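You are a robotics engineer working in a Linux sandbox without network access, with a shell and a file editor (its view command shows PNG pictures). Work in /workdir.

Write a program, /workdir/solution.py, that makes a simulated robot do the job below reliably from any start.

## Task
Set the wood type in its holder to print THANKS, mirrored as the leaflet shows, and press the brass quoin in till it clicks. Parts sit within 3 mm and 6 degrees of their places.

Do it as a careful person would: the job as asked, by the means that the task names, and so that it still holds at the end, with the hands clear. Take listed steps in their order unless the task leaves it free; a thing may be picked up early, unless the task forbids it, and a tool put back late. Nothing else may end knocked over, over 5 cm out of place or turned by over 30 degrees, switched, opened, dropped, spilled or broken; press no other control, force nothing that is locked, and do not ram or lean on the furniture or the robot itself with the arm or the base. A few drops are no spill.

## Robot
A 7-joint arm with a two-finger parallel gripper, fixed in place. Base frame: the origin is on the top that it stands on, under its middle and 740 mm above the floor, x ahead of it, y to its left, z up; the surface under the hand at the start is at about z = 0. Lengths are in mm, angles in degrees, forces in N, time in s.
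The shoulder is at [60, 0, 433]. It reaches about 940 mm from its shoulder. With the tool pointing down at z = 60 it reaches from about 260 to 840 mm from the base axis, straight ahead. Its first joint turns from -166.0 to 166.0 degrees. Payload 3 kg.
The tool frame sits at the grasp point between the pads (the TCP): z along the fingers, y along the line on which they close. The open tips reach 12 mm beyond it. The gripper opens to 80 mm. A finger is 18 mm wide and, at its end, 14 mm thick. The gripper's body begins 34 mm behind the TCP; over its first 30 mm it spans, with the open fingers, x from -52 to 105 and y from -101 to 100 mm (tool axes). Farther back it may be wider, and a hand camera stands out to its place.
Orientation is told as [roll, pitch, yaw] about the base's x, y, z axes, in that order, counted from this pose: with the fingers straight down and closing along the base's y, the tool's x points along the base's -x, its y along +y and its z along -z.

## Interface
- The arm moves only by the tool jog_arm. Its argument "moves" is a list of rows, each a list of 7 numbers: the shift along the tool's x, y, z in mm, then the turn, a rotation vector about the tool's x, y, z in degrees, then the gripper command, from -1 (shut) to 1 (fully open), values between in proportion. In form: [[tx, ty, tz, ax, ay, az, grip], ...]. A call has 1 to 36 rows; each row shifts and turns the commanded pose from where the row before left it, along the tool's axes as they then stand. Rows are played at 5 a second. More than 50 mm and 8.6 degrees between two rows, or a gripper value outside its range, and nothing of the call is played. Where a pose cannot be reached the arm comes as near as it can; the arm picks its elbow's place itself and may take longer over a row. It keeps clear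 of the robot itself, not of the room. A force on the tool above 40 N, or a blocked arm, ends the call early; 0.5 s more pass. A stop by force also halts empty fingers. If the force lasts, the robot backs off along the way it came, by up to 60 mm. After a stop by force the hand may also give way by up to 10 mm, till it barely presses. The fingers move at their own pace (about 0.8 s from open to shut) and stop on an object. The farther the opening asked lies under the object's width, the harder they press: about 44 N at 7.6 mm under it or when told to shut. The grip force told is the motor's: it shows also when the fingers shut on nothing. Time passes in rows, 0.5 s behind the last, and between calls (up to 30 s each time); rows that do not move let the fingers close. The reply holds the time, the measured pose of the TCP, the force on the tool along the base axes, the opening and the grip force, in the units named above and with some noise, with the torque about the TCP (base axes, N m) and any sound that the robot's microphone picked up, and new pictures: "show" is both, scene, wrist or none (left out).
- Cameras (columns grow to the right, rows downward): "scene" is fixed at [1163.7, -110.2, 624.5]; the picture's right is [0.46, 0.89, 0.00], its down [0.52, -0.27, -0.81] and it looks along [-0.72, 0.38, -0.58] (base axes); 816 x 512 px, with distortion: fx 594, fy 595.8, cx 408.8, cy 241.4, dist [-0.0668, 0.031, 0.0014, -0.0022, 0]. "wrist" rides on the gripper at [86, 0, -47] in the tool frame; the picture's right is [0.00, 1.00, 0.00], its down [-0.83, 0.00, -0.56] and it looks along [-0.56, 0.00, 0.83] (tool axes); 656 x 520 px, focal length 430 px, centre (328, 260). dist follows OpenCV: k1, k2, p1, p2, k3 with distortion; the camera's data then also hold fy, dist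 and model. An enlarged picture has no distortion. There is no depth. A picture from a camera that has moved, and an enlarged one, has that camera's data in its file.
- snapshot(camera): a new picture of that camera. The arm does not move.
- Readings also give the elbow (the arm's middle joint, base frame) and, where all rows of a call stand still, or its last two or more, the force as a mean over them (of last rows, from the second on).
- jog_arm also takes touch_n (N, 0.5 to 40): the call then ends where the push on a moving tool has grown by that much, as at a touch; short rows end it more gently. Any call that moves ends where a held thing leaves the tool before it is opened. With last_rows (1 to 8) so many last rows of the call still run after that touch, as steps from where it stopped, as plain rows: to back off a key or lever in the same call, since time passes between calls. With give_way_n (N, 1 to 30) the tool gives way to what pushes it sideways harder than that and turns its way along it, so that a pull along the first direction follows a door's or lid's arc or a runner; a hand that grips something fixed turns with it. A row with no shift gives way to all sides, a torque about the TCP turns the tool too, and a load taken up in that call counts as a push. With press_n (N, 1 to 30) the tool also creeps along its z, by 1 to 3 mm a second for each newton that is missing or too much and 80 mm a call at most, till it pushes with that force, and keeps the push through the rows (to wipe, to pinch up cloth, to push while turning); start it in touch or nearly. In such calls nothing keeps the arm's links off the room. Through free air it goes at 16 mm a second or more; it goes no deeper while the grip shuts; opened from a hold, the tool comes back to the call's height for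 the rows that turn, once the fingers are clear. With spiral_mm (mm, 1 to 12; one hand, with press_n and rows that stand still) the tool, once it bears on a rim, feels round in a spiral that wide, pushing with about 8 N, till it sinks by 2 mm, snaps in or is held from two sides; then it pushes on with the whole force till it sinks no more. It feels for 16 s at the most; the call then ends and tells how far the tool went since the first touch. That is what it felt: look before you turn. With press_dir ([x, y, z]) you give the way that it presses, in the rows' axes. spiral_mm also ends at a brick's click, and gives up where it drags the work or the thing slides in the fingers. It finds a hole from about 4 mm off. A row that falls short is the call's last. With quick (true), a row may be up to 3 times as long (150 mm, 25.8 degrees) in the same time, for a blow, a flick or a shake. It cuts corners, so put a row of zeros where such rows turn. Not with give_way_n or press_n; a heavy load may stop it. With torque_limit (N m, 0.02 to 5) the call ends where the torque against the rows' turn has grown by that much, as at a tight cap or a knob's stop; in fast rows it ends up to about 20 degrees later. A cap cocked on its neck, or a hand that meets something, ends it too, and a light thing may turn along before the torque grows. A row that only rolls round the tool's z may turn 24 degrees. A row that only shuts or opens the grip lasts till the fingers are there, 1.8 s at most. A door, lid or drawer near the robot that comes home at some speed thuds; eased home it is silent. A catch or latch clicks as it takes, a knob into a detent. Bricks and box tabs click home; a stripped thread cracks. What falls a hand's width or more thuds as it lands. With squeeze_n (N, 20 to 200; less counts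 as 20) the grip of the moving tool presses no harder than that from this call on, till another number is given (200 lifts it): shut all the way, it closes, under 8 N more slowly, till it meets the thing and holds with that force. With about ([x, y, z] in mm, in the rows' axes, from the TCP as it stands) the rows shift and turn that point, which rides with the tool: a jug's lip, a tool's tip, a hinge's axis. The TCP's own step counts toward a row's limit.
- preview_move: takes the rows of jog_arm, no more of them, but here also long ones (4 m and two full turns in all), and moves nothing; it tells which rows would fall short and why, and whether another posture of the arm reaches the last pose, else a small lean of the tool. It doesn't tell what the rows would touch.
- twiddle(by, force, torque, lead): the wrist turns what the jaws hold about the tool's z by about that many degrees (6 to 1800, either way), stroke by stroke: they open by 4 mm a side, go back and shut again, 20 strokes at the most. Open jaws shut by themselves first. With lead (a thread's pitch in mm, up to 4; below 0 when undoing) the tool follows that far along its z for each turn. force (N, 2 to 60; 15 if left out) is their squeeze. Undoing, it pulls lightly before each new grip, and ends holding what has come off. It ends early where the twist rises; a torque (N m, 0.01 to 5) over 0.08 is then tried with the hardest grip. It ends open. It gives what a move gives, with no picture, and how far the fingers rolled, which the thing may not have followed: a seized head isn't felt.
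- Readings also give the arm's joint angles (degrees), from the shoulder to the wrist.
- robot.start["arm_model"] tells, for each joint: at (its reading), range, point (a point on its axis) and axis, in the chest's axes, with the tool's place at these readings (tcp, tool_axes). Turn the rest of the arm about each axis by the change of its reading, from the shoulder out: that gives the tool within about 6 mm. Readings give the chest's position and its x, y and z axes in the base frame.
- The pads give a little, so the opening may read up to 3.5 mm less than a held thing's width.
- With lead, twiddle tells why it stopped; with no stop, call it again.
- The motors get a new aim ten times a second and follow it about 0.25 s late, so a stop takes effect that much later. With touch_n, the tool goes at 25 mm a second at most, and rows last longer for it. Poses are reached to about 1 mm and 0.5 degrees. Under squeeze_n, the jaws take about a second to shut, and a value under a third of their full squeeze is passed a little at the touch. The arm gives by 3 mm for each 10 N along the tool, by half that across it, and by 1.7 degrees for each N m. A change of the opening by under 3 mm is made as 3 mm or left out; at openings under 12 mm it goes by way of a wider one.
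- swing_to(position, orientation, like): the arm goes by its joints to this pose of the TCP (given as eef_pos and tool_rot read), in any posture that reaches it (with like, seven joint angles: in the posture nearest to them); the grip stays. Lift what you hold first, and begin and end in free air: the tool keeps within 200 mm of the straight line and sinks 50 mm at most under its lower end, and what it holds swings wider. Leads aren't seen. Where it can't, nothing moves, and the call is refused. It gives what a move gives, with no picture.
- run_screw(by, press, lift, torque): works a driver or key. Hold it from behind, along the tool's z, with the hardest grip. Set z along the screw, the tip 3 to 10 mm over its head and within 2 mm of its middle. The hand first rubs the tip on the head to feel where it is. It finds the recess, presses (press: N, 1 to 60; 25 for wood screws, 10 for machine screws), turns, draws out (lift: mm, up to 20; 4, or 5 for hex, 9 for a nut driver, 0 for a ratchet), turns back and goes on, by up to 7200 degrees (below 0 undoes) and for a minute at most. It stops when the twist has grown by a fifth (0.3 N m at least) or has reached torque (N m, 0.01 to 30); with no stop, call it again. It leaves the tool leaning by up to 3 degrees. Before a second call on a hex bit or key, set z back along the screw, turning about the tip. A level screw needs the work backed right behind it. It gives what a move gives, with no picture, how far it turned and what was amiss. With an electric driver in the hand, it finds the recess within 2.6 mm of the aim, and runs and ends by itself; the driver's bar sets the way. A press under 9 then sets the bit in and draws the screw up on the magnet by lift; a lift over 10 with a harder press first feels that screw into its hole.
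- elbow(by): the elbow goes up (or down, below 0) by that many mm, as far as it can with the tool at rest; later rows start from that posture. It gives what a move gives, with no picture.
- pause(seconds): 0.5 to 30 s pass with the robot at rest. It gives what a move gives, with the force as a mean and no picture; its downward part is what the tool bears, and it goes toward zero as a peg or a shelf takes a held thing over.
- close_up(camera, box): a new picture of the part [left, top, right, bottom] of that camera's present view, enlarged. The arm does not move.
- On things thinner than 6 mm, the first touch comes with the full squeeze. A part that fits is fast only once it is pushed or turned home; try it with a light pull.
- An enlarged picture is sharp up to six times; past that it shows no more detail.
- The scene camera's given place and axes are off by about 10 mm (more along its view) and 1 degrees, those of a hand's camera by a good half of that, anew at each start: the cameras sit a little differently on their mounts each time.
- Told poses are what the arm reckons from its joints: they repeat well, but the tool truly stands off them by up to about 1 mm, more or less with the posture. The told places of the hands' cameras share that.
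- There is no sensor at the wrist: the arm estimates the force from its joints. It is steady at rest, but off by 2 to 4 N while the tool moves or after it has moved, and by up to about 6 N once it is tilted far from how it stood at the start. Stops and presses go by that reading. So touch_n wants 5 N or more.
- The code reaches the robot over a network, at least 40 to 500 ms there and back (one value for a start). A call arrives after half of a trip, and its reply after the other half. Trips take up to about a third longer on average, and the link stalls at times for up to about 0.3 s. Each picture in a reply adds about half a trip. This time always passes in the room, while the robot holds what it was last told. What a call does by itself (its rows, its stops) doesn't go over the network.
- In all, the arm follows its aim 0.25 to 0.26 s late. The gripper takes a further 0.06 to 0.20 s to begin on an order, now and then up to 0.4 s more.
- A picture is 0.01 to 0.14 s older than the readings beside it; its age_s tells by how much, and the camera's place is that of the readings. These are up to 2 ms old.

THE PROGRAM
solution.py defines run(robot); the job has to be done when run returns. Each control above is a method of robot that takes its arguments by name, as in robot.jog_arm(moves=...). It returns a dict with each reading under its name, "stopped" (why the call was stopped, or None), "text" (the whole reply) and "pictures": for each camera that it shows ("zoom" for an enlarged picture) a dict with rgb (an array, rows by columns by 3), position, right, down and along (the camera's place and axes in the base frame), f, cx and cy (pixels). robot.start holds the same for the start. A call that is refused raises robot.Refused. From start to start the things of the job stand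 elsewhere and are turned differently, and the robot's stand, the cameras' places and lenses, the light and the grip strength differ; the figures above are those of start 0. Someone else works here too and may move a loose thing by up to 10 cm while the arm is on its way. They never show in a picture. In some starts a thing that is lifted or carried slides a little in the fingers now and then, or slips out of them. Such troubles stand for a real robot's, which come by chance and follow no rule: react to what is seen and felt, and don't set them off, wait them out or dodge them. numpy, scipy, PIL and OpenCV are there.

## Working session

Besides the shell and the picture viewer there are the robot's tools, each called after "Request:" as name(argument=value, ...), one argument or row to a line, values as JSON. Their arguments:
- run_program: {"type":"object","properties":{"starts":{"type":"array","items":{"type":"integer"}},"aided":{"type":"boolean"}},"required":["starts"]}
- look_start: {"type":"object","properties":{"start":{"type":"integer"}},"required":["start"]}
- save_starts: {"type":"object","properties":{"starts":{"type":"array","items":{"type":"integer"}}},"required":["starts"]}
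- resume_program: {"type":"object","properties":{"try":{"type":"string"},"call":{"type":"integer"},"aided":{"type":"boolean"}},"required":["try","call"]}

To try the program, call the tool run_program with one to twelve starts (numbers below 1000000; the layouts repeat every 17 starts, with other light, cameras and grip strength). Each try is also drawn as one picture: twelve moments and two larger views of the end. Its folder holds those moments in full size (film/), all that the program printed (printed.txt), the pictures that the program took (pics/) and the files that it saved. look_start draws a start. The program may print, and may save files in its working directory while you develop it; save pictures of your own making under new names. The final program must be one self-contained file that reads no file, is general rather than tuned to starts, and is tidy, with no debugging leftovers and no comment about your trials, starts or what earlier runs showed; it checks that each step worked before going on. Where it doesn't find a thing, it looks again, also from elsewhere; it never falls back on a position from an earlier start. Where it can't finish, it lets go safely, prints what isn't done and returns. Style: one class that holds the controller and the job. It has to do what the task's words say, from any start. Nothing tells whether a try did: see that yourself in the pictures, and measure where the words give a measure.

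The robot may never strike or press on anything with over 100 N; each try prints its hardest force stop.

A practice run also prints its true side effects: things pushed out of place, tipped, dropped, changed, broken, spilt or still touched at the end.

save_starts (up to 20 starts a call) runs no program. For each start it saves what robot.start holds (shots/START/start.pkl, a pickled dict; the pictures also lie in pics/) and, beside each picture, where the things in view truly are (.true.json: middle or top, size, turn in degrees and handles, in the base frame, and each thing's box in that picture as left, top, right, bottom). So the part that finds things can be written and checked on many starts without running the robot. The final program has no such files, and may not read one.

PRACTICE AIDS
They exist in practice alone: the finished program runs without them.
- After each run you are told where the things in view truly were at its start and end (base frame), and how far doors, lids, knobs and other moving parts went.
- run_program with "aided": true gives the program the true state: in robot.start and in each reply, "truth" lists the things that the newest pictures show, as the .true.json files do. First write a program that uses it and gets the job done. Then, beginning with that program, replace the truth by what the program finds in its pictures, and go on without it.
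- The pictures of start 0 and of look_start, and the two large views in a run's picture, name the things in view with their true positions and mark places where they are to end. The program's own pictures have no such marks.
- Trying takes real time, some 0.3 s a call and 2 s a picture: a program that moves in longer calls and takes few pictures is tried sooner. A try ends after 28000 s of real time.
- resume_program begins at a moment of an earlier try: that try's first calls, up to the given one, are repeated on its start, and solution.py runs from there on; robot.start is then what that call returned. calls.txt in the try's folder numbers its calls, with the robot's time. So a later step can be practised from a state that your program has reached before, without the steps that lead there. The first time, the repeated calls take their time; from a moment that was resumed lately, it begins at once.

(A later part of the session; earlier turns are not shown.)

```bash
cd /workdir; cat src/c_shapes.py src/d_vision.py src/e_hand.py
```

```text
# ---------------------------------------------------------------- edge models
# How brightness and warmth (red over blue) change on crossing an edge outwards.
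ANY, BRIGHTER, DARKER = (0.0, 0.0), (1.0, 0.0), (-1.0, 0.0)
WARMER, COLDER, OFF_INK, OFF_BRASS = (0.5, 0.85), (0.0, -1.0), (0.7, 0.7), (-0.5, -0.85)


def line(a, b, out, change, fronts=(), weight=1.0, pitch=2.0):
    """Edge samples from a to b; they count where the camera lies along all of fronts."""
    a, b = np.array(a, float), np.array(b, float)
    fronts = np.r_[np.ravel(fronts), np.zeros(6)][:6]
    count = round(norm(b - a) / pitch)
    return [np.r_[a + (b - a) * (i + 1) / (count + 1), (b - a) / norm(b - a), out, fronts,
                  change, weight] for i in range(count)]


def outline(polygon, z, change, side=0, weight=1.0, pitch=2.0):
    """Edge samples round a level, counter-clockwise polygon.

    side is 1 for the sides that face the camera, -1 for the others and 0 for all.
    """
    samples = []
    for a, b in zip(polygon, np.roll(polygon, -1, axis=0)):
        a, b = np.r_[a, z], np.r_[b, z]
        out = np.cross(b - a, (0, 0, 1)) / norm(b - a)
        samples += line(a, b, out, change, [side * out], weight, pitch)
    return samples


def make_shape(samples, solids, box):
    data = np.array(samples)
    return SimpleNamespace(points=data[:, 0:3], tangent=data[:, 3:6], out=data[:, 6:9],
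                           fronts=data[:, 9:15].reshape(-1, 2, 3), change=data[:, 15:17],
                           weight=data[:, 17], solids=np.array(solids, float), box=box)


def face_edges(name, z, x=0.0):
    """Edge samples of the raised letter on a block that stands at x and z."""
    samples = []
    for polygon in GLYPHS.get(name, ()):
        polygon = np.add(polygon, (x, 0))
        samples += outline(polygon, z + TYPE_HIGH, OFF_INK, -1)
        samples += outline(polygon, z + SHOULDER, OFF_INK, 1)
    return [np.r_[s[:12], 0, 0, 1, s[15:]] for s in samples]


def part_shape(name):
    """A block or the quoin, standing on z = 0 with its length along y."""
    half = np.array([WIDTH[name], LENGTH]) / 2
    layers = QUOIN_LAYERS if name == QUOIN else [
        (0.0, *(half - BEVEL)), (BEVEL, *half), (SHOULDER - BEVEL, *half),
        (SHOULDER, *(half - BEVEL))]
    rim = OFF_BRASS if name == QUOIN else COLDER
    rings = np.array([[(*p, z) for p in rectangle(-x, x, -y, y)] for z, x, y in layers])
    sides = np.cross(np.roll(rings, -1, axis=1)[:-1] - rings[:-1], rings[1:] - rings[:-1])
    sides /= norm(sides, axis=2, keepdims=True)
    faces = np.concatenate([[[(0, 0, -1)] * 4], sides, [[(0, 0, 1)] * 4]])
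    edges = [(rings[k, i - 1], rings[k, i], faces[k, i - 1], faces[k + 1, i - 1])
             for k in range(len(rings)) for i in range(4)]
    edges += [(rings[k, i], rings[k + 1, i], sides[k, i - 1], sides[k, i])
              for k in range(len(sides)) for i in range(4)]
    samples = []
    for a, b, one, other in edges:
        samples += line(a, b, one + other, rim, [one, -other])
        samples += line(a, b, one + other, rim, [-one, other])
        if one[2] < 0.5 < other[2]:
            samples += line(a, b, other - one, BRIGHTER, [one, other])
        elif one @ other < 0.3:
            samples += line(a, b, other - one, ANY, [one, other], 0.3)
    top = 21.0 if name == QUOIN else TYPE_HIGH
    return make_shape(samples + face_edges(name, 0.0), [], [(*-half, 0), (*half, top)])


def holder_shape(row):
    """The holder with the parts in it; row maps their names to their places along x.

    x runs from the brass end to the iron end, y towards the letters' heads.
    """
    def ring(grow):
        return rectangle(-CHANNEL_X - grow, CHANNEL_X + grow, -CHANNEL_Y - grow, CHANNEL_Y + grow)

    x, y, wall = 101.2, 30.25, RAIL_TOP - 1.5
    base = rectangle(-105.2, 105.2, -41.7, 41.7)
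    samples = (outline(base, FLOOR - 1.0, WARMER, -1, 0.4, 5)
               + outline(base, 1.0, WARMER, 1, 0.15, 5)
               + outline(rectangle(-x, x, -y, y), RAIL_TOP, ANY, 0, 1, 4)
               + outline(rectangle(-x, x, -y, y), FLOOR, ANY, 1, 0.5, 5)
               + outline(ring(1.5), RAIL_TOP, ANY, 0, 0.5, 5)
               + outline(ring(0), wall, BRIGHTER, -1, 1, 4)
               + outline(ring(0), wall, ANY, 1, 0.5, 4)
               + outline(ring(0), FLOOR, DARKER, -1, 0.7, 4)
               + outline(rectangle(-88.1, -73.9, -19.1, 19.1), FLOOR + 0.1, OFF_BRASS))
    for s in (-1, 1):
        samples += line((-x, s * 21.3, RAIL_TOP), (-90.7, s * 21.3, RAIL_TOP),
                        (0, s, 0), OFF_BRASS)
    solids = []
    for grow, top in ((0.0, wall), (1.5, RAIL_TOP)):
        for s in (-1, 1):
            solids.append([(-x, s * (CHANNEL_Y + grow), 0), (x, s * y, top)])
            solids.append([(s * (CHANNEL_X + grow), -CHANNEL_Y, 0), (s * x, CHANNEL_Y, top)])
    for name, at in row.items():
        samples += face_edges(name, FLOOR, at)
        half = WIDTH[name] / 2
        solids.append([(at - half, -LENGTH / 2, FLOOR), (at + half, LENGTH / 2, FLOOR + SHOULDER)])
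    return make_shape(samples, np.sort(solids, axis=1), HOLDER_BOX)


# ---------------------------------------------------------------- colour patterns
def inside(polygons, points):
    """Which points lie inside the outlines (and not in a hole)."""
    counts = [sum(cv2.pointPolygonTest(np.float32(p), (float(x), float(y)), False) >= 0
                  for p in polygons) for x, y in points[:, :2]]
    return np.array(counts) % 2 == 1


def grid(half_x, half_y, pitch, z=0.0):
    xs, ys = (np.linspace(-h, h, round(2 * h / pitch) + 1) for h in (half_x, half_y))
    return np.array([(x, y, z) for x in xs for y in ys])


def make_pattern(points, looks, gains, cell, turn):
    """looks maps a name to its tones at the points and to the points that count.

    The tones are brightness, warmth and yellowness; cell and turn are the search's steps.
    """
    weights = np.array([use / use.sum() for _, use in looks.values()], np.float32)
    tones = np.array([tone * gains for tone, _ in looks.values()], np.float32)
    tones -= (tones * weights[..., None]).sum(axis=1, keepdims=True)
    return SimpleNamespace(points=points, names=list(looks), weights=weights, tones=tones,
                           gains=np.float32(gains), cell=cell, turn=turn,
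                           spread=((tones ** 2).sum(axis=2) * weights).sum(axis=1))


def letter_pattern():
    points = grid(13.75, 19.5, 2.6, TYPE_HIGH - 1.5)
    jitter = grid(1.0, 1.0, 1.0)
    looks = {}
    for name, polygons in GLYPHS.items():
        ink = np.mean([inside(polygons, points + j) for j in jitter], axis=0)
        looks[name] = ink[:, None] * (-0.9, -0.55, 0), abs(points[:, 0]) < WIDTH[name] / 2 - 0.5
    return make_pattern(points, looks, (1, 1, 0), 1.0, 8)


def quoin_pattern():
    points = grid(18.0, 30.0, 3.0, 17.0)
    brass = inside([rectangle(-8, 8, -21, 21)], points)
    clear = ~inside([rectangle(-11, 11, -23, 23)], points)
    return make_pattern(points, {QUOIN: (brass[:, None] * (0, 1.0, 0.55), brass | clear)},
                        (0, 0.3, 1), 1.0, 8)


def holder_pattern():
    points = grid(120.0, 56.0, 8.0, 15.0)
    tones = inside([rectangle(-105, 105, -42, 42)], points)[:, None] * (-0.7, -0.65, 0)
    tones[inside([rectangle(-101, -74, -21, 21)], points)] = 0.1, 0.7, 0.5
    letters = inside([rectangle(-70, 90, -18, 18)], points)
    return make_pattern(points, {"holder": (tones, ~letters)}, (1, 1, 1), 2.5, 5)


def leaflet_pattern():
    """The two dark pictures at the foot of the leaflet, from the middle of its lower edge."""
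    sheet = grid(204.0, 42.0, 12.0) + (0, 48, 0)
    tones = np.zeros((len(sheet), 3))
    for tone, polygons in (
            ((-1.15, -0.25, 0), [rectangle(14, 189, 13, 82),
                                 [(-175, 91), (-185, 35), (-28, 15), (-19, 72)]]),
            ((-0.8, 0.5, 0), [rectangle(18, 174, 30, 65),
                              [(-177, 82), (-180, 53), (-36, 36), (-33, 69)]])):
        tones[inside(polygons, sheet)] = tone
    return make_pattern(apply(frame(roll=LEAFLET_LEAN), sheet),
                        {"leaflet": (tones, np.ones(len(sheet)))}, (1, 1, 0), 4.0, 4)
# ---------------------------------------------------------------- pictures
def make_view(picture, mount=np.eye(4)):
    """A pinhole view with brightness and warmth images; mount corrects the camera's told pose."""
    rgb, f = picture["rgb"], picture["f"]
    lens = np.array([[f, 0, picture["cx"] - 0.5],
                     [0, picture.get("fy", f), picture["cy"] - 0.5], [0, 0, 1]])
    if picture.get("dist") is not None:
        rgb = cv2.undistort(rgb, lens, np.array(picture["dist"], float))
    axes = np.column_stack([picture["right"], picture["down"], picture["along"]])
    told = frame(*picture["position"])
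    told[:3, :3] = Rotation.from_matrix(axes).as_matrix()
    soft = cv2.GaussianBlur(rgb.astype(np.float32), (0, 0), 0.7) + 12.0
    red, green, blue = np.log(soft).transpose(2, 0, 1)
    tones = np.dstack([np.log(soft.mean(axis=2)), red - blue, green - blue - 1.4 * (red - green)])
    return SimpleNamespace(rgb=soft, tones=tones, lens=lens, told=told, pose=told @ mount,
                           free=np.ones(rgb.shape[:2], np.uint8))


def project(view, points):
    rays = apply(inv(view.pose), points) @ view.lens.T
    return rays[..., :2] / np.maximum(rays[..., 2:], 1.0)


def covered(view, boxes, margin=3):
    """A copy of the view in which the given (pose, box) pairs are masked out."""
    free = view.free.copy()
    for pose, box in boxes:
        pixels = np.clip(project(view, apply(pose, corners(box))), -2e4, 2e4)
        hull = cv2.convexHull(pixels.round().astype(np.int32))
        cv2.fillConvexPoly(free, hull, 0)
        cv2.polylines(free, [hull], True, 0, 2 * margin)
    return SimpleNamespace(**{**vars(view), "free": free})


def is_free(view, pixels):
    height, width = view.free.shape
    u, v = np.clip(pixels, 0, (width - 1, height - 1)).astype(int).T
    return (view.free[v, u] > 0) & (u > 3) & (v > 3) & (u < width - 4) & (v < height - 4)


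def top_down(view, centre, half, cell, z):
    """The tones and the mask of a level square, at 2 * half + 1 cells a side."""
    ticks = np.arange(-half, half + 1) * cell
    x, y = np.meshgrid(centre[0] + ticks, centre[1] + ticks)
    pixels = project(view, np.dstack([x, y, np.full_like(x, z)])).astype(np.float32)
    tones = cv2.remap(view.tones, pixels, None, cv2.INTER_LINEAR, borderMode=cv2.BORDER_REPLICATE)
    free = cv2.remap(view.free, pixels, None, cv2.INTER_NEAREST) > 0
    return tones, free


def search(view, pattern, centre, radius, z=0.0, least=0.5):
    """Find a pattern on the level z within radius of centre; the hits come best first."""
    cell, size = pattern.cell, norm(pattern.points[:, :2], axis=1).max()
    inner = int(radius / cell) + 3
    half = inner + int(size / cell) + 5
    side = 2 * half + 1
    heights, level = np.unique(pattern.points[:, 2].round(1), return_inverse=True)
    maps = []
    for height in heights:
        tones, free = top_down(view, centre, half, cell, z + height)
        tones = cv2.GaussianBlur(tones, (0, 0), 1.0) * pattern.gains
        tones -= np.median(tones[free], axis=0) if free.any() else 0
        maps.append(np.dstack([tones * free[..., None], free]))
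    maps = np.array(maps, np.float32)
    flat = maps.reshape(-1, 4)
    marks = (pattern.tones * pattern.weights[..., None]).reshape(len(pattern.names), -1)

    def rate(cells, yaw):
        offsets = (apply(frame(yaw=yaw), pattern.points)[:, :2] / cell).round().astype(int)
        got = flat.take(cells[:, None] + (offsets @ (1, side) + level * side * side), axis=0)
        tones = np.ascontiguousarray(got[..., :3])
        means = got.transpose(0, 2, 1) @ pattern.weights.T
        spread = (np.einsum("mnc,mnc->mn", tones, tones) @ pattern.weights.T
                  - (means[:, :3] ** 2).sum(axis=1))
        spread = np.maximum(spread, 0.3 * pattern.spread)
        match = tones.reshape(len(cells), -1) @ marks.T / np.sqrt(spread * pattern.spread)
        return match * (means[:, 3] > 0.7)

    middle, window = maps[len(maps) // 2], (int(1.4 * size / cell),) * 2
    lively = (cv2.blur(middle ** 2, window) - cv2.blur(middle, window) ** 2)[..., :3].sum(axis=2)
    x, y = np.meshgrid(*[np.arange(-(inner // 3) * 3, inner + 1, 3)] * 2)
    cells = ((y + half) * side + x + half)[np.hypot(x, y) <= inner]
    cells = cells[lively.ravel()[cells] > 0.12 * pattern.spread.min()]
    if not len(cells):
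        return []
    yaws = np.arange(0, 360, pattern.turn)
    scores = np.array([np.concatenate([rate(part, yaw) for part in
                                       np.array_split(cells, len(cells) // 1000 + 1)])
                       for yaw in yaws])
    best = scores.max(axis=(0, 2))
    spots = np.column_stack([cells % side, cells // side])
    near = (grid(2, 2, 1)[:, :2] @ (1, side)).astype(int)
    hits = []
    while best.max() > least - 0.15 and len(hits) < 30:
        spot = best.argmax()
        close = norm(spots - spots[spot], axis=1) * cell < 0.75 * size
        options = []
        for k, name in enumerate(pattern.names):
            local = scores[:, close, k]
            turn, at = np.unravel_index(local.argmax(), local.shape)
            for yaw in yaws[turn] + pattern.turn * np.linspace(-0.75, 0.75, 7):
                fine = rate(cells[close][at] + near, yaw)[:, k]
                options.append((fine.max(), name, cells[close][at] + near[fine.argmax()], yaw))
        score, name, at, yaw = max(options)
        best[close] = 0
        scores[:, close] = 0
        hits.append(SimpleNamespace(name=name, score=score, pose=frame(
            centre[0] + (at % side - half) * cell, centre[1] + (at // side - half) * cell, z, yaw)))
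    return sorted((hit for hit in hits if hit.score >= least), key=lambda hit: -hit.score)


def probe(view, shape, pose, reach):
    """Edge strength across each visible edge sample, and how the sample moves with the pose."""
    rays = apply(inv(pose), view.pose[:3, 3]) - shape.points
    keep = ((rays[:, None] * shape.fronts).sum(axis=2) >= 0).all(axis=1)
    for low, high in shape.solids:
        cuts = (np.array([low + 0.15, high - 0.15])[:, None] - shape.points) / (rays + 1e-9)
        enter, leave = cuts.min(axis=0).max(axis=1), cuts.max(axis=0).min(axis=1)
        keep &= (enter > leave) | (leave < 0.002)
    keep &= is_free(view, project(view, apply(pose, shape.points)))
    if keep.sum() < 12:
        return None
    points = shape.points[keep]
    pixels = project(view, apply(pose, points))

    def shift(step):
        return project(view, apply(pose, points + 0.1 * step[keep])) - pixels

    along = shift(shape.tangent)
    along /= norm(along, axis=1, keepdims=True) + 1e-9
    across = along[:, ::-1] * (1, -1)
    across *= np.where((across * shift(shape.out)).sum(axis=1, keepdims=True) < 0, -1, 1)
    offsets = np.arange(-reach - 0.5, reach + 0.75, 0.5)
    spots = pixels[:, None] + offsets[:, None] * across[:, None]

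    def slopes(image):
        profile = np.mean([cv2.remap(image, np.float32(spots + k * along[:, None]), None,
                                     cv2.INTER_LINEAR, borderMode=cv2.BORDER_REPLICATE)
                           for k in (-1, 0, 1)], axis=0)
        return profile[:, 2:] - profile[:, :-2]

    slope, change = slopes(view.tones)[..., :2], shape.change[keep][:, None]
    strength = np.where(change.any(axis=2), (slope * change).sum(axis=2), norm(slope, axis=2))
    moves = np.stack([((project(view, apply(pose @ nudge(0.01 * unit), points)) - pixels)
                       * across).sum(axis=1) * 100 for unit in np.eye(6)], axis=1)
    return SimpleNamespace(points=points, pixels=pixels, across=across, moves=moves, reach=reach,
                           strength=np.maximum(strength, 0), weight=shape.weight[keep],
                           steepness=norm(slopes(view.rgb), axis=2))


def sweep_edges(view, shape, pose, span):
    """The pose on a grid within span (shift and turn) whose edges lie best on the picture's."""
    seen = probe(view, shape, pose, 1)
    if seen is None:
        return pose
    travel = np.sqrt((seen.moves ** 2).mean(axis=0)) * span
    seen = probe(view, shape, pose, int(min(90, (abs(seen.moves) @ span).max() + 3)))
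    step = 0.8
    while np.prod(2 * np.ceil(travel / step) + 1) > 25000:
        step *= 1.15
    axes = [np.linspace(-s, s, int(2 * np.ceil(t / step) + 1)) for s, t in zip(span, travel)]
    trials = np.stack(np.meshgrid(*axes), axis=-1).reshape(-1, 6)
    gain = np.tanh(seen.strength / 0.12).astype(np.float32)
    gain = cv2.GaussianBlur(gain, (0, 1), 1.2 * step) * np.sqrt(seen.weight)[:, None]
    scores = np.zeros(len(trials))
    for row, move in zip(gain, seen.moves):
        scores += row[np.clip(2 * (trials @ move + seen.reach) + 0.5, 0, len(row) - 1).astype(int)]
    return pose @ nudge(trials[scores.argmax()])


def fit_edges(view, shape, guess, span, sigma):
    """Fit a shape's edges to the picture, from a guess that is off by up to span.

    sigma tells how far the guess is trusted. The result's support is the share of the
    visible edges that lie on edges of the picture.
    """
    span, sigma = np.array(span, float), np.array(sigma, float)
    pose = guess
    for part in (1.0, 0.25) if span.any() else ():
        pose = sweep_edges(view, shape, pose, span * part)
    for reach in (5, 4, 3, 3, 2, 2, 2):
        seen = probe(view, shape, pose, reach)
        if seen is None:
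            return SimpleNamespace(pose=guess, support=0.0, count=0)
        left, mid, right = seen.steepness[:, :-2], seen.steepness[:, 1:-1], seen.steepness[:, 2:]
        offsets, strength = np.arange(mid.shape[1]) * 0.5 - reach + 0.5, seen.strength[:, 1:-1]
        merit = np.sqrt(strength) * np.exp(-(offsets / reach) ** 2) * (mid >= left) * (mid > right)
        at = np.arange(len(mid)), merit.argmax(axis=1)
        bend = np.minimum(left[at] - 2 * mid[at] + right[at], -1e-6)
        found = offsets[at[1]] + np.clip(0.25 * (left[at] - right[at]) / bend, -0.5, 0.5)
        clear = np.clip((strength[at] - 0.012) / 0.04, 0, 1) * (merit[at] > 0)
        drift, step = between(guess, pose), np.zeros(6)
        for _ in range(5):
            miss = found - seen.moves @ step
            weight = seen.weight * clear / (1 + (miss / (0.25 * reach)) ** 2) ** 2
            normal = seen.moves.T @ (seen.moves * weight[:, None]) + np.diag(sigma ** -2)
            step = np.linalg.solve(normal, seen.moves.T @ (weight * found) - drift / sigma ** 2)
        pose = pose @ nudge(step)
    support = np.average((abs(miss) < 1.0) * clear, weights=seen.weight)
    return SimpleNamespace(pose=pose, support=support, count=len(found), view=view, weight=weight,
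                           points=seen.points, across=seen.across,
                           pixels=seen.pixels + found[:, None] * seen.across)


def solve_mount(fits):
    """The hand camera's offset from its told pose, from fits of one standing thing."""
    def misses(x):
        thing, out = frame(x[6], x[7], 0, x[8]), []
        for fit, play in zip(fits, x[9:].reshape(-1, 6)):
            view = SimpleNamespace(lens=fit.view.lens, pose=fit.view.told @ nudge(x[:6] + play))
            gap = project(view, apply(thing, fit.points)) - fit.pixels
            out += [(gap * fit.across).sum(axis=1) * np.sqrt(fit.weight), play / ARM_PLAY]
        return np.concatenate(out + [x[:6] / MOUNT_PLAY])

    last = fits[-1].pose
    start = np.r_[np.zeros(6), last[:2, 3], heading(last), np.zeros(6 * len(fits))]
    x = least_squares(misses, start).x
    strain = abs(x[9:].reshape(-1, 6) / ARM_PLAY).max()
    return nudge(x[:6]), frame(x[6], x[7], 0, x[8]), strain
# ---------------------------------------------------------------- the hand
def finger_boxes(opening):
    half = opening / 2
    return [np.sort([(-x, side * half, low), (x, side * (half + thick), high)], axis=0)
            for side in (-1, 1) for x, thick, low, high in ((9, 14, -12, 8), (10.5, 27, 8, 34))]


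def make_grasps(name):
    """The ways to take an upright part, plainest first.

    approach and hold are the hand's pose in the part's frame before and after the jaws shut;
    they differ where the jaws twist the part into line. The fingertips stay above the rails.
    """
    grasps = []
    for side, pitch, twist, slide in itertools.product(
            (0, 180, 90, 270), (0, 8, -8, 15, -15, -20, 22, 30, 36), (0, 10, -10, 20, -20),
            (0, -3.5, 3.5, -6, 6)):
        by_ends = side % 180 == 0
        if twist and slide or name == QUOIN and by_ends and abs(slide) > 4:
            continue
        lean = np.radians(abs(pitch))
        height = TIP_HEIGHT + 12 * np.cos(lean) + 9 * np.sin(lean)
        span, other = (LENGTH, WIDTH[name]) if by_ends else (WIDTH[name], LENGTH)
        place = frame(yaw=side) @ frame(slide * (1 if by_ends else 2), 0, height)
        grasps.append(SimpleNamespace(
            approach=place @ frame(yaw=twist, pitch=pitch), hold=place @ frame(pitch=pitch),
            span=span, opening=span + 16 + other * np.sin(np.radians(abs(twist))),
            by_ends=by_ends, cost=abs(pitch) * (1.5 if pitch < 0 else 1) + 2.5 * abs(twist)
            + 4 * abs(slide)))
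    return sorted(grasps, key=lambda grasp: grasp.cost)


def blend(stops, step):
    """Poses through the stops (x, y, z, yaw, pitch, roll), each within one row of the last."""
    path = [frame(*stops[0])]
    for a, b in zip(stops, stops[1:]):
        count = int(np.ceil(max(norm((b - a)[:3]) / step, abs(b - a)[3:].sum() / 7.5)))
        path += [frame(*(a + (b - a) * (i + 1) / count)) for i in range(count)]
    return path
```

```bash
cd /workdir; sed -n 1,420p src/g_job.py
```

```text
# ---------------------------------------------------------------- the controller and the job
class TypeSetter:
    """A step that does not work out raises RuntimeError; run then looks again and goes on."""

    def __init__(self, robot):
        self.robot = robot
        self.reply = self.hand = None
        self.clicked = self.surveyed = False
        self.read(robot.start)
        self.shoulder = np.add(robot.start["chest position"], robot.start["arm_model"]["point"][0])
        self.opening = 80.0
        self.mount = np.eye(4)
        self.shapes = {name: part_shape(name) for name in WIDTH}
        self.grasps = {name: make_grasps(name) for name in PLACES}
        self.patterns = {"letter": letter_pattern(), QUOIN: quoin_pattern(),
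                         "holder": holder_pattern(), "leaflet": leaflet_pattern()}
        self.holder = self.leaflet = None
        self.loose = {}     # the poses of the parts that lie about
        self.row = {}       # the places of the parts that are set
        self.spots = []     # the poses that parts were taken from
        self.held = None    # the part in the fingers: its name and its pose in the hand
        self.trail = {}     # where each part was last known to be

    # ------------------------------------------------------------ what is within reach
    def stance(self, pose):
        """x, y, z, yaw, pitch and roll, with the yaw unwound to lie within the wrist's range."""
        roll, pitch, yaw = Rotation.from_matrix(pose[:3, :3]).as_euler("xyz", degrees=True)
        x, y = (pose[:3, 3] - self.shoulder)[:2]
        middle = np.degrees(np.arctan2(y, x)) + np.mean(WRIST_TURN)
        return np.r_[pose[:3, 3], middle + wrap(yaw - middle), pitch, roll]

    def in_reach(self, hand, slack=0.0):
        x, y, z = (self.shoulder - apply(hand, (0, 0, FLANGE))) @ hand[:3, :3]
        stretch = np.hypot(np.hypot(x, y) - WRIST_OFFSET, z)
        middle = np.mean(WRIST_TURN)
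        turn = middle + wrap(-np.degrees(np.arctan2(-y, -x)) - middle)
        return (STRETCH[0] - slack < stretch < STRETCH[1] + slack / 4
                and WRIST_TURN[0] - slack < turn < WRIST_TURN[1] + slack)

    def tall_things(self):
        """The robot's stand and the leaflet as (pose, box, margin to keep)."""
        things = [(np.eye(4), PLATE, 8), (np.eye(4), FOOT, 8)]
        if self.leaflet is not None:
            things.append((self.leaflet @ frame(roll=LEAFLET_LEAN), LEAFLET_BOX, 12))
        return things

    def things(self, skip):
        things = self.tall_things()
        if self.holder is not None:
            things.append((self.holder, HOLDER_BOX, 0.5))
            things += [(self.place(name), self.shapes[name].box, 1.0)
                       for name in self.row if name != skip]
        return things + [(pose, self.shapes[name].box, 2.5)
                         for name, pose in self.loose.items() if name != skip]

    def fits(self, hands, opening, skip=None, slack=0.0):
        """Whether the hand can be at all these poses; slack eases the margins a little."""
        if not all(self.in_reach(hand, slack) for hand in hands):
            return False
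        body = np.array([solid(np.eye(4), box, 3.0) for box in HAND_BOXES])
        fingers = np.array([solid(np.eye(4), box) for box in finger_boxes(opening)])
        hands = np.array(hands)
        solids = np.concatenate([body, fingers])[None] @ hands[:, None, :3, :3].swapaxes(2, 3)
        solids[:, :, 0] += hands[:, None, :3, 3]
        heights = solids[:, :len(body), :, 2]
        if (heights[..., 0] - abs(heights[..., 1:]).sum(axis=2)).min() < TRAY_RIM + 3 - slack:
            return False
        return not collide(solids.reshape(-1, 4, 3), [
            solid(pose, box, margin - min(slack, margin))
            for pose, box, margin in self.things(skip)])

    def routes(self, start, goal):
        """Clear paths between two poses in free air, shortest and lowest first."""
        a, b = self.stance(start), self.stance(goal)
        low = max(a[2], b[2])
        detours = [np.r_[centre[:2] + apply(frame(yaw=yaw), (out, 0, 0))[:2], z]
                   for centre in (a, (a + b) / 2, b) for z in {low, max(low, 170), max(low, 400)}
                   for out, yaw in [(0, 0), *itertools.product((70, 160), range(0, 360, 45))]]
        detours.sort(key=lambda via: norm(via - a[:3]) + norm(via - b[:3]) + via[2])
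        for stops in [[a, b]] + [[a, np.r_[via, a[3:]], np.r_[via, b[3:]], b] for via in detours]:
            if self.fits([frame(*stop) for stop in stops[1:]], self.opening, slack=4):
                path = blend(stops, 30 if self.held else 45)
                if len(path) < 2 or self.fits(path[1:], self.opening, slack=4):
                    yield path

    def rows(self, path):
        tools = [pose @ TO_TOOL for pose in path]
        return [[*map(float, between(a, b)), float(self.opening / 40 - 1)]
                for a, b in zip(tools, tools[1:])]

    def previewed(self, path):
        """Whether the robot itself finds that it can follow the path."""
        picks = np.unique(np.linspace(0, len(path) - 1, 30).round().astype(int))
        try:
            reply = self.robot.preview_move(moves=self.rows([path[i] for i in picks]))
        except self.robot.Refused:
            return False
        if "would fall short" in reply: dbg("  preview:", reply["text"][:170]) #DBG
        return "would fall short" not in reply

    # ------------------------------------------------------------ moving
    def read(self, reply):
        roll, pitch, yaw = reply["tool_rot"]
        self.reply, self.hand = reply, frame(*reply["eef_pos"], yaw, pitch, roll)
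        trace(self, reply) #DBG
        for sound in re.findall("snap|click|pop", str(reply.get("heard"))):
            self.clicked = sound != "pop"
        return reply

    def play(self, path, **options):
        rows = self.rows([*path, path[-1]])
        for first in range(0, len(rows), 36):
            if self.read(self.robot.jog_arm(moves=rows[first:first + 36], **options))["stopped"]:
                break
        return self.reply["stopped"]

    def move(self, goal, step=20.0, **options):
        """Go straight to a pose nearby; tells why the move was stopped, if it was."""
        a, b = self.stance(self.hand), self.stance(goal)
        b[3] = a[3] + wrap(b[3] - a[3])
        return self.play(blend([a, b], step), **options)

    def travel(self, goal):
        """Go round the things to a pose in free air."""
        for path in itertools.islice(self.routes(self.hand, goal), 6):
            if len(path) < 2 or self.previewed(path):
                stopped = self.play(path)
                if not stopped and norm(between(self.hand, goal)[:3]) > 2.0:
                    stopped = self.move(goal)
                self.check_hold()
                if stopped:
                    raise RuntimeError(f"the arm was stopped on its way: {stopped}")
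                return
        raise RuntimeError("there is no clear way for the arm")

    def set_fingers(self, opening):
        self.opening = opening
        self.play([self.hand] * 4)

    def check_hold(self):
        if self.held and self.reply["grip_width"] < self.held.span - 5:
            name, self.held = self.held.name, None
            self.trail[name] = self.hand[:3, 3] * (1, 1, 0)
            raise RuntimeError(f"the {name} slipped out of the fingers")

    # ------------------------------------------------------------ seeing
    def look(self):
        """A view from the hand camera at rest, with the fingers masked out."""
        self.read(self.robot.pause(seconds=0.5))
        view = make_view(self.robot.snapshot(camera="wrist")["pictures"]["wrist"], self.mount)
        self.hand = view.told @ inv(CAMERA)
        keep(self, view) #DBG
        margin = 60 if np.array_equal(self.mount, np.eye(4)) else 6
        return covered(view, [(self.hand, box) for box in finger_boxes(self.reply["grip_width"])],
                       margin)

    def look_at(self, point, distance, pitch=25, turn=None):
        """View a point from a clear pose as near as may be to the one asked for."""
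        x, y = (point - self.shoulder)[:2]
        outward = np.degrees(np.arctan2(y, x))
        wanted = self.stance(self.hand)[3] - outward if turn is None else turn
        options = sorted(itertools.product((1, 1.3, 0.75, 1.8), (pitch, 34, 20, 5, -8, -20),
                                           (wanted, *range(-90, 200, 30))),
                         key=lambda o: 80 * abs(o[0] - 1) + abs(o[1] - pitch) + abs(o[2] - wanted) / 4)
        tries = 0
        for scale, tilt, yaw in options:
            camera = frame(*point, outward + yaw, tilt) @ CAMERA
            camera[:3, 3] = point - scale * distance * camera[:3, 2]
            hand = camera @ inv(CAMERA)
            sight = solid(camera, [(-15, -15, 0), (15, 15, scale * distance - 60)])
            if (hand[2, 3] > 75 and self.fits([hand], self.opening)
                    and not collide([sight], [solid(*thing) for thing in self.tall_things()])):
                path = next(self.routes(self.hand, hand), None)
                if path is not None and (len(path) < 2 or self.previewed(path)):
                    self.travel(hand)
                    return self.look()
                tries += 1
                if tries > 8:
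                    break
        raise RuntimeError("there is no clear place to look from")

    def without_known(self, view):
        return covered(view, [(pose, box) for pose, box, _ in self.tall_things()])

    def spot_leaflet(self, view, centre, radius):
        hits = search(view, self.patterns["leaflet"], centre, radius, 0.0, 0.65)
        if hits:
            self.leaflet = hits[0].pose
            dbg("leaflet", hits[0].score, self.leaflet @ frame(0, 95)) #DBG
        return bool(hits)

    def spot_holder(self, view, centre, radius):
        hits = search(self.without_known(view), self.patterns["holder"], centre, radius, 0.0, 0.55)
        if hits:
            self.holder = hits[0].pose
            dbg("holder", hits[0].score, self.holder) #DBG
        return bool(hits)

    def spot_parts(self, view, centre, radius):
        """Note the upright parts that the view shows within radius of centre."""
        view = covered(self.without_known(view), [(self.holder, HOLDER_BOX)], 0)
        found = {}
        for kind in ("letter", QUOIN):
            for hit in search(view, self.patterns[kind], centre, radius, TRAY_FLOOR, 0.55):
                fit = fit_edges(view, self.shapes[hit.name], hit.pose, (3, 3, 0, 0, 0, 4),
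                                (4, 4, 2, 0.3, 0.3, 5))
                merit = hit.score + fit.support
                dbg("  part", hit.name, hit.score, fit.support, fit.pose) #DBG
                if merit > found.get(hit.name, (1.2,))[0] and hit.name not in self.row:
                    found[hit.name] = merit, frame(*fit.pose[:3, 3], heading(fit.pose))
        self.loose.update({name: pose for name, (_, pose) in found.items()})

    def survey(self):
        """Find the things from above, and calibrate the hand camera on the holder."""
        self.move(frame(*self.hand[:2, 3], 400, heading(self.hand)), 45)
        self.holder = None
        view = make_view(self.robot.snapshot(camera="scene")["pictures"]["scene"])
        centre = (500, 0)
        for azimuth in (30, -30, 0, 70, -70, None):
            self.spot_leaflet(view, centre, 750)
            self.spot_holder(view, centre, 650)
            if azimuth is None or self.holder is not None and self.leaflet is not None:
                break
            centre = self.shoulder * (1, 1, 0) + apply(frame(yaw=azimuth), (520, 0, 0))
            view = self.look_at(centre, 600, 20, 0)
        if self.holder is None:
            raise RuntimeError("the holder is nowhere to be seen")
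        overview = self.look_at(self.holder[:3, 3], 560, 25, 0)
        if not self.spot_holder(overview, self.holder[:2, 3], 150):
            raise RuntimeError("the holder is not where it was")
        self.calibrate(overview)
        overview.pose = overview.told @ self.mount
        if self.leaflet is not None:
            self.spot_leaflet(overview, self.leaflet[:2, 3], 120)
        self.spot_parts(overview, self.holder[:2, 3], 450)
        self.surveyed = True

    def calibrate(self, view):
        """Find how the camera sits on the hand, from views of the holder from several sides."""
        shape, fits = holder_shape({}), []
        for stop in (None, (230, 34, 0), (260, 10, -80), (240, 0, 0), (260, 10, 90)):
            if stop:
                view = self.look_at(apply(self.holder, (0, 0, FLOOR)), *stop)
            fits.append(fit_edges(view, shape, self.holder, (14, 14, 12, 0, 0, 2),
                                  (8, 8, 8, 1, 1, 2)))
            if fits[-1].support < 0.45:
                raise RuntimeError("the holder is not where it was")
            mount, holder, strain = solve_mount(fits)
            dbg("cal", fits[-1].support, strain, between(np.eye(4), mount), holder) #DBG
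            if strain > 3.5:
                raise RuntimeError("the views of the holder do not agree")
            self.mount, self.holder = mount, holder

    def find_part(self, name):
        """Look for a part: where it was last, then all round the holder."""
        around = [apply(self.holder @ frame(yaw=yaw), (230, 0, 0)) for yaw in range(0, 360, 60)]
        stops = [(self.trail[name], 300, 190)] if name in self.trail else []
        stops += [(self.holder[:3, 3], 560, 450)] + [(point, 400, 250) for point in around]
        for point, distance, radius in stops:
            self.spot_parts(self.look_at(point, distance), point[:2], radius)
            if name in self.loose:
                return
        raise RuntimeError(f"the {name} is nowhere to be seen")

    def fit_holder(self, view, span, sigma):
        """Measure the holder near where it is thought to be; tells whether it is there."""
        shape = holder_shape(self.row)
        fit = fit_edges(view, shape, self.holder, span, sigma)
        dbg("  holder fit", fit.support, fit.count, between(self.holder, fit.pose)) #DBG
        show(view, shape, fit.pose) #DBG
        if fit.support > 0.5:
            self.holder = frame(*fit.pose[:3, 3], heading(fit.pose))
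        return fit.support > 0.5

    def fit_held(self, view):
        """Measure how the part sits in the fingers; gives the view without it."""
        shape, guess = self.shapes[self.held.name], self.hand @ self.held.pose
        fit = fit_edges(view, shape, guess, (3, 0, 3, 0, 5, 0), (3, 0.7, 3, 0.1, 5, 0.1))
        if abs(between(guess, fit.pose)[4]) < 2.5:
            fit = fit_edges(view, shape, guess, (3, 0, 3, 0, 0, 0), (3, 0.7, 3, 0.01, 0.01, 0.01))
        dbg("  held fit", fit.support, fit.count, between(guess, fit.pose)) #DBG
        show(view, shape, fit.pose) #DBG
        if fit.support < 0.4:
            raise RuntimeError(f"the {self.held.name} does not sit right in the fingers")
        self.held.pose = inv(self.hand) @ fit.pose
        return covered(view, [(fit.pose, shape.box)], 6)

    def inspect(self):
        """Look down on the holder: measure it, and note which letters stand in their places."""
        for distance in (230, 400, 230, 560, 230):
            view = self.look_at(apply(self.holder, (0, 0, FLOOR)), distance, 34)
            if self.fit_holder(view, (4, 4, 0, 0, 0, 1.5), (4, 4, 0.7, 0.1, 0.1, 1.5)):
                if distance == 230:
                    break
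            else:
                self.spot_holder(view, self.holder[:2, 3], 0.6 * distance)
        else:
            raise RuntimeError("the holder cannot be made out")
        quoin_in, self.row = QUOIN in self.row, {}
        for name in WORD:
            place, face = self.place(name), make_shape(face_edges(name, 0.0), [], None)
            fit = fit_edges(view, face, place, (5, 0, 0, 0, 0, 0), (4, 1, 4, 1, 1, 2))
            off = between(place, fit.pose)
            if fit.support < 0.65:
                break
            dbg("  row", name, fit.support, off) #DBG
            show(view, face, fit.pose) #DBG
            self.row[name] = PLACES[name] + off[0]
            self.loose.pop(name, None)
        if quoin_in:
            self.row[QUOIN] = PLACES[QUOIN]

    # ------------------------------------------------------------ planning
    def place(self, name):
        return self.holder @ frame(self.row.get(name, PLACES[name]), 0, FLOOR)

    def ways(self, name, part, goals, by_ends):
        """Each grasp and goal with which the part can go from its pose to the goal."""
        for grasp in self.grasps[name]:
            if by_ends and not grasp.by_ends:
                continue
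            pick = part @ grasp.approach
            if self.fits([pick, lifted(pick, HOVER)], grasp.opening, name):
                for goal in goals:
                    put = goal @ grasp.hold
                    if (self.fits([put, lifted(put, HOVER + 10)], grasp.span + 10, name)
                            and self.fits([put], grasp.span, name)):
                        yield grasp, goal

    def plan(self, name):
        """A grasp, and a spot to set the part down at first if it cannot go straight in."""
        part, place = self.loose[name], self.place(name)
        goals = [place] + [place @ frame(yaw=180)] * (name in TWO_WAY)
        goals.sort(key=lambda goal: abs(wrap(heading(goal) - heading(part))))
        options = [(grasp.cost, grasp, goal, False) for grasp, goal in
                   itertools.islice(self.ways(name, part, goals, True), 12)]
        if not options or options[0][0] > 55:
            for spot, yaw in itertools.product([part] + self.spots[-3:], range(0, 360, 30)):
                spot = frame(*spot[:3, 3], yaw)
                onward = next(self.ways(name, spot, goals, True), None)
                if onward and onward[0].cost < 30:
                    options += [(40 + onward[0].cost + grasp.cost, grasp, spot, True) for grasp, _
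                                in itertools.islice(self.ways(name, part, [spot], False), 1)]
        for cost, grasp, goal, stopover in sorted(options, key=lambda option: option[0])[:15]:
            pick, put = part @ grasp.approach, goal @ grasp.hold
            there = next(self.routes(self.hand, lifted(pick, HOVER)), None)
            over = next(self.routes(lifted(pick, HOVER), lifted(put, HOVER + 10)), None)
            if there and over and self.previewed(there + [pick] + over + [put]):
                dbg("plan", name, cost, stopover, "side/pitch", self.stance(grasp.approach)[:5], "pick", self.stance(pick), "put", self.stance(put)) #DBG
                return grasp, goal, stopover
        raise RuntimeError(f"the arm cannot take the {name} to its place")

    # ------------------------------------------------------------ the job
    def take(self, name, grasp):
        self.opening = grasp.opening
        self.travel(lifted(self.loose[name] @ grasp.approach, HOVER))
        guess = self.loose.pop(name)
        self.trail[name] = guess[:3, 3]
        view = self.look()
        fit = fit_edges(view, self.shapes[name], guess, (6, 6, 0, 0, 0, 8), (5, 5, 1.5, 0.3, 0.3, 8))
        dbg("  hover fit", fit.support, fit.count, between(guess, fit.pose), fit.pose) #DBG
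        show(view, self.shapes[name], fit.pose) #DBG
        if fit.support < 0.5:
            raise RuntimeError(f"the {name} is not where it was")
        part = frame(*fit.pose[:3, 3], heading(fit.pose))
        pick = part @ grasp.approach
        self.move(lifted(pick, 18))
        if self.move(pick, 6, touch_n=8):
            raise RuntimeError(f"the fingers met something beside the {name}")
        dbg("  at pick", between(pick, self.hand)) #DBG
        self.set_fingers(grasp.span - 9)
        self.held = SimpleNamespace(name=name, span=grasp.span, pose=inv(grasp.hold))
        self.spots.append(part)
        self.move(lifted(self.hand, HOVER))
        self.check_hold()

    def let_go(self):
        self.set_fingers(self.held.span + 10)
        self.held = None
        self.move(lifted(self.hand, 20), 10)
        self.move(lifted(self.hand, HOVER - 10))

    def set_down(self, spot):
        name = self.held.name
        put = spot @ inv(self.held.pose)
        self.travel(lifted(put, HOVER))
        self.move(lifted(put, 10))
        self.move(lifted(put, -6), 3, touch_n=6)
        self.loose[name] = frame(*(self.hand @ self.held.pose)[:2, 3], spot[2, 3], heading(spot))
        self.let_go()

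    def insert(self, goal):
        name = self.held.name
        turned = frame(yaw=180 * (abs(wrap(heading(goal) - heading(self.holder))) > 90))
        gap = 1.0 if name == QUOIN else 3.5

        def aim(gap, height):
            return self.place(name) @ frame(-gap, 0, height) @ turned @ inv(self.held.pose)

        def offset():
            return between(self.place(name), self.hand @ self.held.pose @ turned)

        self.travel(aim(gap, HOVER + 10))
        for _ in range(4):
            view = self.fit_held(self.look())
            if not self.fit_holder(view, (0, 2, 0, 0, 0, 0.6), (0.7, 2, 0.5, 0.1, 0.1, 0.7)):
                raise RuntimeError("the holder is not where it was")
            _, y, z, _, _, yaw = offset()
            dbg("  off", offset()) #DBG
            if z < 20 and abs(y) < 0.6 and abs(yaw) < 0.5:
                break
            if z > 30:
                self.move(aim(gap, 30))
            self.move(aim(gap, 13), 5, touch_n=8)
        for force in (7, 14):
            self.move(aim(gap * (name != QUOIN), -2), 3, touch_n=force)
            dbg("  depth", offset()) #DBG
            if offset()[2] < (5.5 if name == QUOIN else 2.0):
                break
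        if name != QUOIN:
```

```bash
cd /workdir; sed -n 420,500p src/g_job.py; cat dbg.py; cat lg.sh; cat mkres.py; cat dev.py; ls runs; nproc
```

```text
        if name != QUOIN:
            self.move(aim(-0.8, offset()[2] + 0.3), 1, touch_n=6)
            dbg("  slid", offset()) #DBG
        self.let_go()
        self.row[name] = PLACES[name]
        self.trail[name] = self.place(name)[:3, 3]

    def press_quoin(self):
        """Press on the quoin with shut fingers, clear of the last letter, until it clicks."""
        above = frame(-3.5, 0, QUOIN_LAYERS[-1][0] + 12)
        sides = sorted((0, 180), key=lambda yaw: abs(wrap(heading(inv(self.hand) @ self.holder) + yaw)))
        tops = [above @ frame(yaw=yaw) for yaw in sides]
        top = next((top for top in tops if self.fits([self.place(QUOIN) @ top], 0, QUOIN)), None)
        if top is None:
            raise RuntimeError("the fingers cannot get at the quoin")
        self.opening = 0.0
        self.travel(lifted(self.place(QUOIN) @ top, HOVER))
        if not self.fit_holder(self.look(), (2, 2, 0, 0, 0, 0.6), (2, 2, 0.5, 0.1, 0.1, 0.7)):
            raise RuntimeError("the holder is not where it was")
        top = self.place(QUOIN) @ top
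        self.move(lifted(top, 15))
        if not self.move(lifted(top, -5), 2, touch_n=6):
            del self.row[QUOIN]
            raise RuntimeError("the quoin is not in its place")
        dbg("  top", between(top, self.hand)) #DBG
        for force in (20, 26, 32):
            self.move(lifted(self.hand, -14), 1, touch_n=force)
            dbg("  pressed", force, between(top, self.hand)) #DBG
            if self.clicked:
                break
        self.move(lifted(self.hand, HOVER), 10)
        if not self.clicked:
            raise RuntimeError("the quoin has not clicked")

    def step(self):
        """Check the holder and do the next thing; tells whether all is done."""
        if not self.surveyed:
            self.survey()
        if self.held:
            self.set_down(self.spots[-1])
        self.inspect()
        name = next((name for name in PLACES if name not in self.row), None)
        if name is None:
            if self.clicked:
                return True
            self.press_quoin()
            return False
        while True:
            if name not in self.loose:
                self.find_part(name)
            grasp, goal, stopover = self.plan(name)
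            self.take(name, grasp)
            if not stopover:
                self.insert(goal)
                return False
            self.set_down(goal)

    def run(self):
        for _ in range(16):
            try:
                if self.step():
                    print("THANKS is set and the quoin has clicked.")
                    return
            except (RuntimeError, self.robot.Refused) as trouble:
                print(f"Setback: {trouble}.")
                dbg("SETBACK", trouble) #DBG
                if self.hand[2, 3] < 70:
                    self.move(lifted(self.hand, 45))
        print("Not done")


def run(robot):
    TypeSetter(robot).run()
import pickle
_S={'n':0,'t':0,'im':None,'v':True}
def _f(a):
    if isinstance(a,np.ndarray) and a.shape==(4,4): return f"<{a[0,3]:.1f} {a[1,3]:.1f} {a[2,3]:.1f} y{heading(a):.1f}>"
    if isinstance(a,np.ndarray): return '['+' '.join(f'{v:.1f}' for v in a.ravel())+']'
    if isinstance(a,(float,np.floating)): return f'{a:.2f}'
    return str(a)
_log=open('log.txt','w')
def dbg(*a):
    _log.write(f"{_S['t']:.0f}s p{_S['n']} "+' '.join(_f(v) for v in a)+'\n'); _log.flush()
def trace(s,r):
    _S['t']=r['time_s']
    known={'stopped','time_s','eef_pos','tool_rot','wrist_force','wrist_torque','grip_width','grip_force','joint angles','elbow','chest position','chest axes','arm_model','text','pictures','truth','mean force','joints allow a turn about the tool\'s z of'}
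    extra={k:v for k,v in r.items() if k not in known and not k.startswith('stop')}
    _log.write(f"      . {r['time_s']} {r['eef_pos']} {r['tool_rot']} F{r['wrist_force']} w{r['grip_width']} g{r['grip_force']} q{[round(v) for v in r['joint angles']]}\n")
    if r['stopped'] or extra: dbg('   !',(r['stopped'] or '').replace('the force on the tool changed by as much as was asked','touch').replace("; the commanded pose now lies on the row's line, as far along as the tool got",''),extra or '','F',r['wrist_force'],'w',r['grip_width'])
def keep(s,view):
    _S['n']+=1
    _S['im']=cv2.resize(np.clip(view.rgb-12,0,255).astype(np.uint8),None,fx=2,fy=2,interpolation=cv2.INTER_CUBIC)
    pickle.dump(dict(told=view.told,mount=s.mount,holder=s.holder,row=dict(s.row),held=s.held and dict(vars(s.held)),loose=dict(s.loose),width=s.reply['grip_width'],leaflet=s.leaflet,spots=list(s.spots)),open(f"v{_S['n']:03d}.pkl",'wb'))
def show(view,shape,pose):
    seen=probe(view,shape,pose,1)
    if seen is not None:
        for u in seen.pixels: cv2.circle(_S['im'],tuple((((u+.5)*2-.5)*16).astype(int)),18,(255,0,0),-1,cv2.LINE_AA,4)
    cv2.imwrite(f"o{_S['n']:03d}.jpg",_S['im'][...,::-1],[1,80])
#!/bin/bash
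# lg.sh run [pattern]
grep -v '^      \.' runs/$1/log.txt | grep -E "${2:-.}" | cut -c1-${3:-170}
import sys,pickle,numpy as np
run,n=sys.argv[1],int(sys.argv[2]); st=pickle.load(open(f'runs/{run}/v{n:03d}.pkl','rb'))
def lit(v):
    if isinstance(v,np.ndarray): return f'np.array({v.tolist()})'
    if isinstance(v,dict): return '{'+','.join(f'{k!r}:{lit(x)}' for k,x in v.items())+'}'
    return repr(float(v)) if isinstance(v,np.floating) else repr(v)
open('res.py','w').write(f'''
def run(robot):
    s=TypeSetter(robot); s.mount={lit(st['mount'])}; s.holder={lit(st['holder'])}; s.leaflet={lit(st['leaflet'])}; s.loose={lit(st['loose'])}; s.row={lit(st['row'])}
    s.opening=robot.start['grip_width']; s.surveyed=True; s.survey=lambda: None; s.spots={lit(st.get('spots',[])) if not st.get('spots') else '['+','.join(lit(x) for x in st['spots'])+']'}
    held={lit(st['held'])}
    if held: s.held=SimpleNamespace(**held); s.opening=held['span']-9
    {sys.argv[3] if len(sys.argv)>3 else 's.run()'}
''')
import itertools, pickle, glob, json
import numpy as np, cv2
from numpy.linalg import inv, norm
from scipy.spatial.transform import Rotation
from scipy.optimize import least_squares
from mont import mont
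exec(open('/workdir/src/a_geo.py').read())
def load(run,i): return pickle.load(open(glob.glob(f'/workdir/runs/{run}/{i:03d}_*.pkl')[0],'rb'))
from types import SimpleNamespace
np.set_printoptions(suppress=True,linewidth=200)
for _f in sorted(glob.glob('/workdir/src/[b-f]_*.py')): exec(open(_f).read())
def overlay(view,shape,pose,k=1,im=None,col=(255,0,0)):
    if im is None: im=cv2.resize(np.clip(view.rgb-12,0,255).astype(np.uint8),None,fx=k,fy=k,interpolation=cv2.INTER_CUBIC)
    s=probe(view,shape,pose,1)
    if s is not None:
        for u in s.pixels: cv2.circle(im,tuple((((u+.5)*k-.5)*16).astype(int)),10,col,-1,cv2.LINE_AA,4)
    return im
def truth(s):
    T={}
    for c in('scene','wrist'):
        for t in json.load(open(f'/workdir/shots/{s}/pics/000_{c}.true.json'))['things']:
            n=t['name']; n=n.split()[1].upper() if n.startswith('letter') else ('qtray' if n=='quoin tray' else n.split()[-1]); T[n]=t
    return T
def rv(run,n):
    """the n-th look of a run: view, state"""
    d=f'/workdir/runs/{run}'; st=pickle.load(open(f'{d}/v{n:03d}.pkl','rb'))
    for f in sorted(glob.glob(f'{d}/pics/*_wrist.json')):
        j=json.load(open(f))
        if norm(np.array(j['position'])-st['told'][:3,3])<0.01: break
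    else: raise KeyError(n)
    j['rgb']=cv2.imread(f[:-5]+'.png')[...,::-1]; j.setdefault('f',429.5)
    v=make_view(j,st['mount']); st['hand']=v.told@inv(CAMERA)
    return covered(v,[(st['hand'],b) for b in finger_boxes(st['width'])],6),SimpleNamespace(**st)
002_start0
003_start0
005_start2
005_start5
006_start2
007_start2
008_start2
009_start2
010_start2
011_start12
011_start14
011_start3
011_start5
2
```

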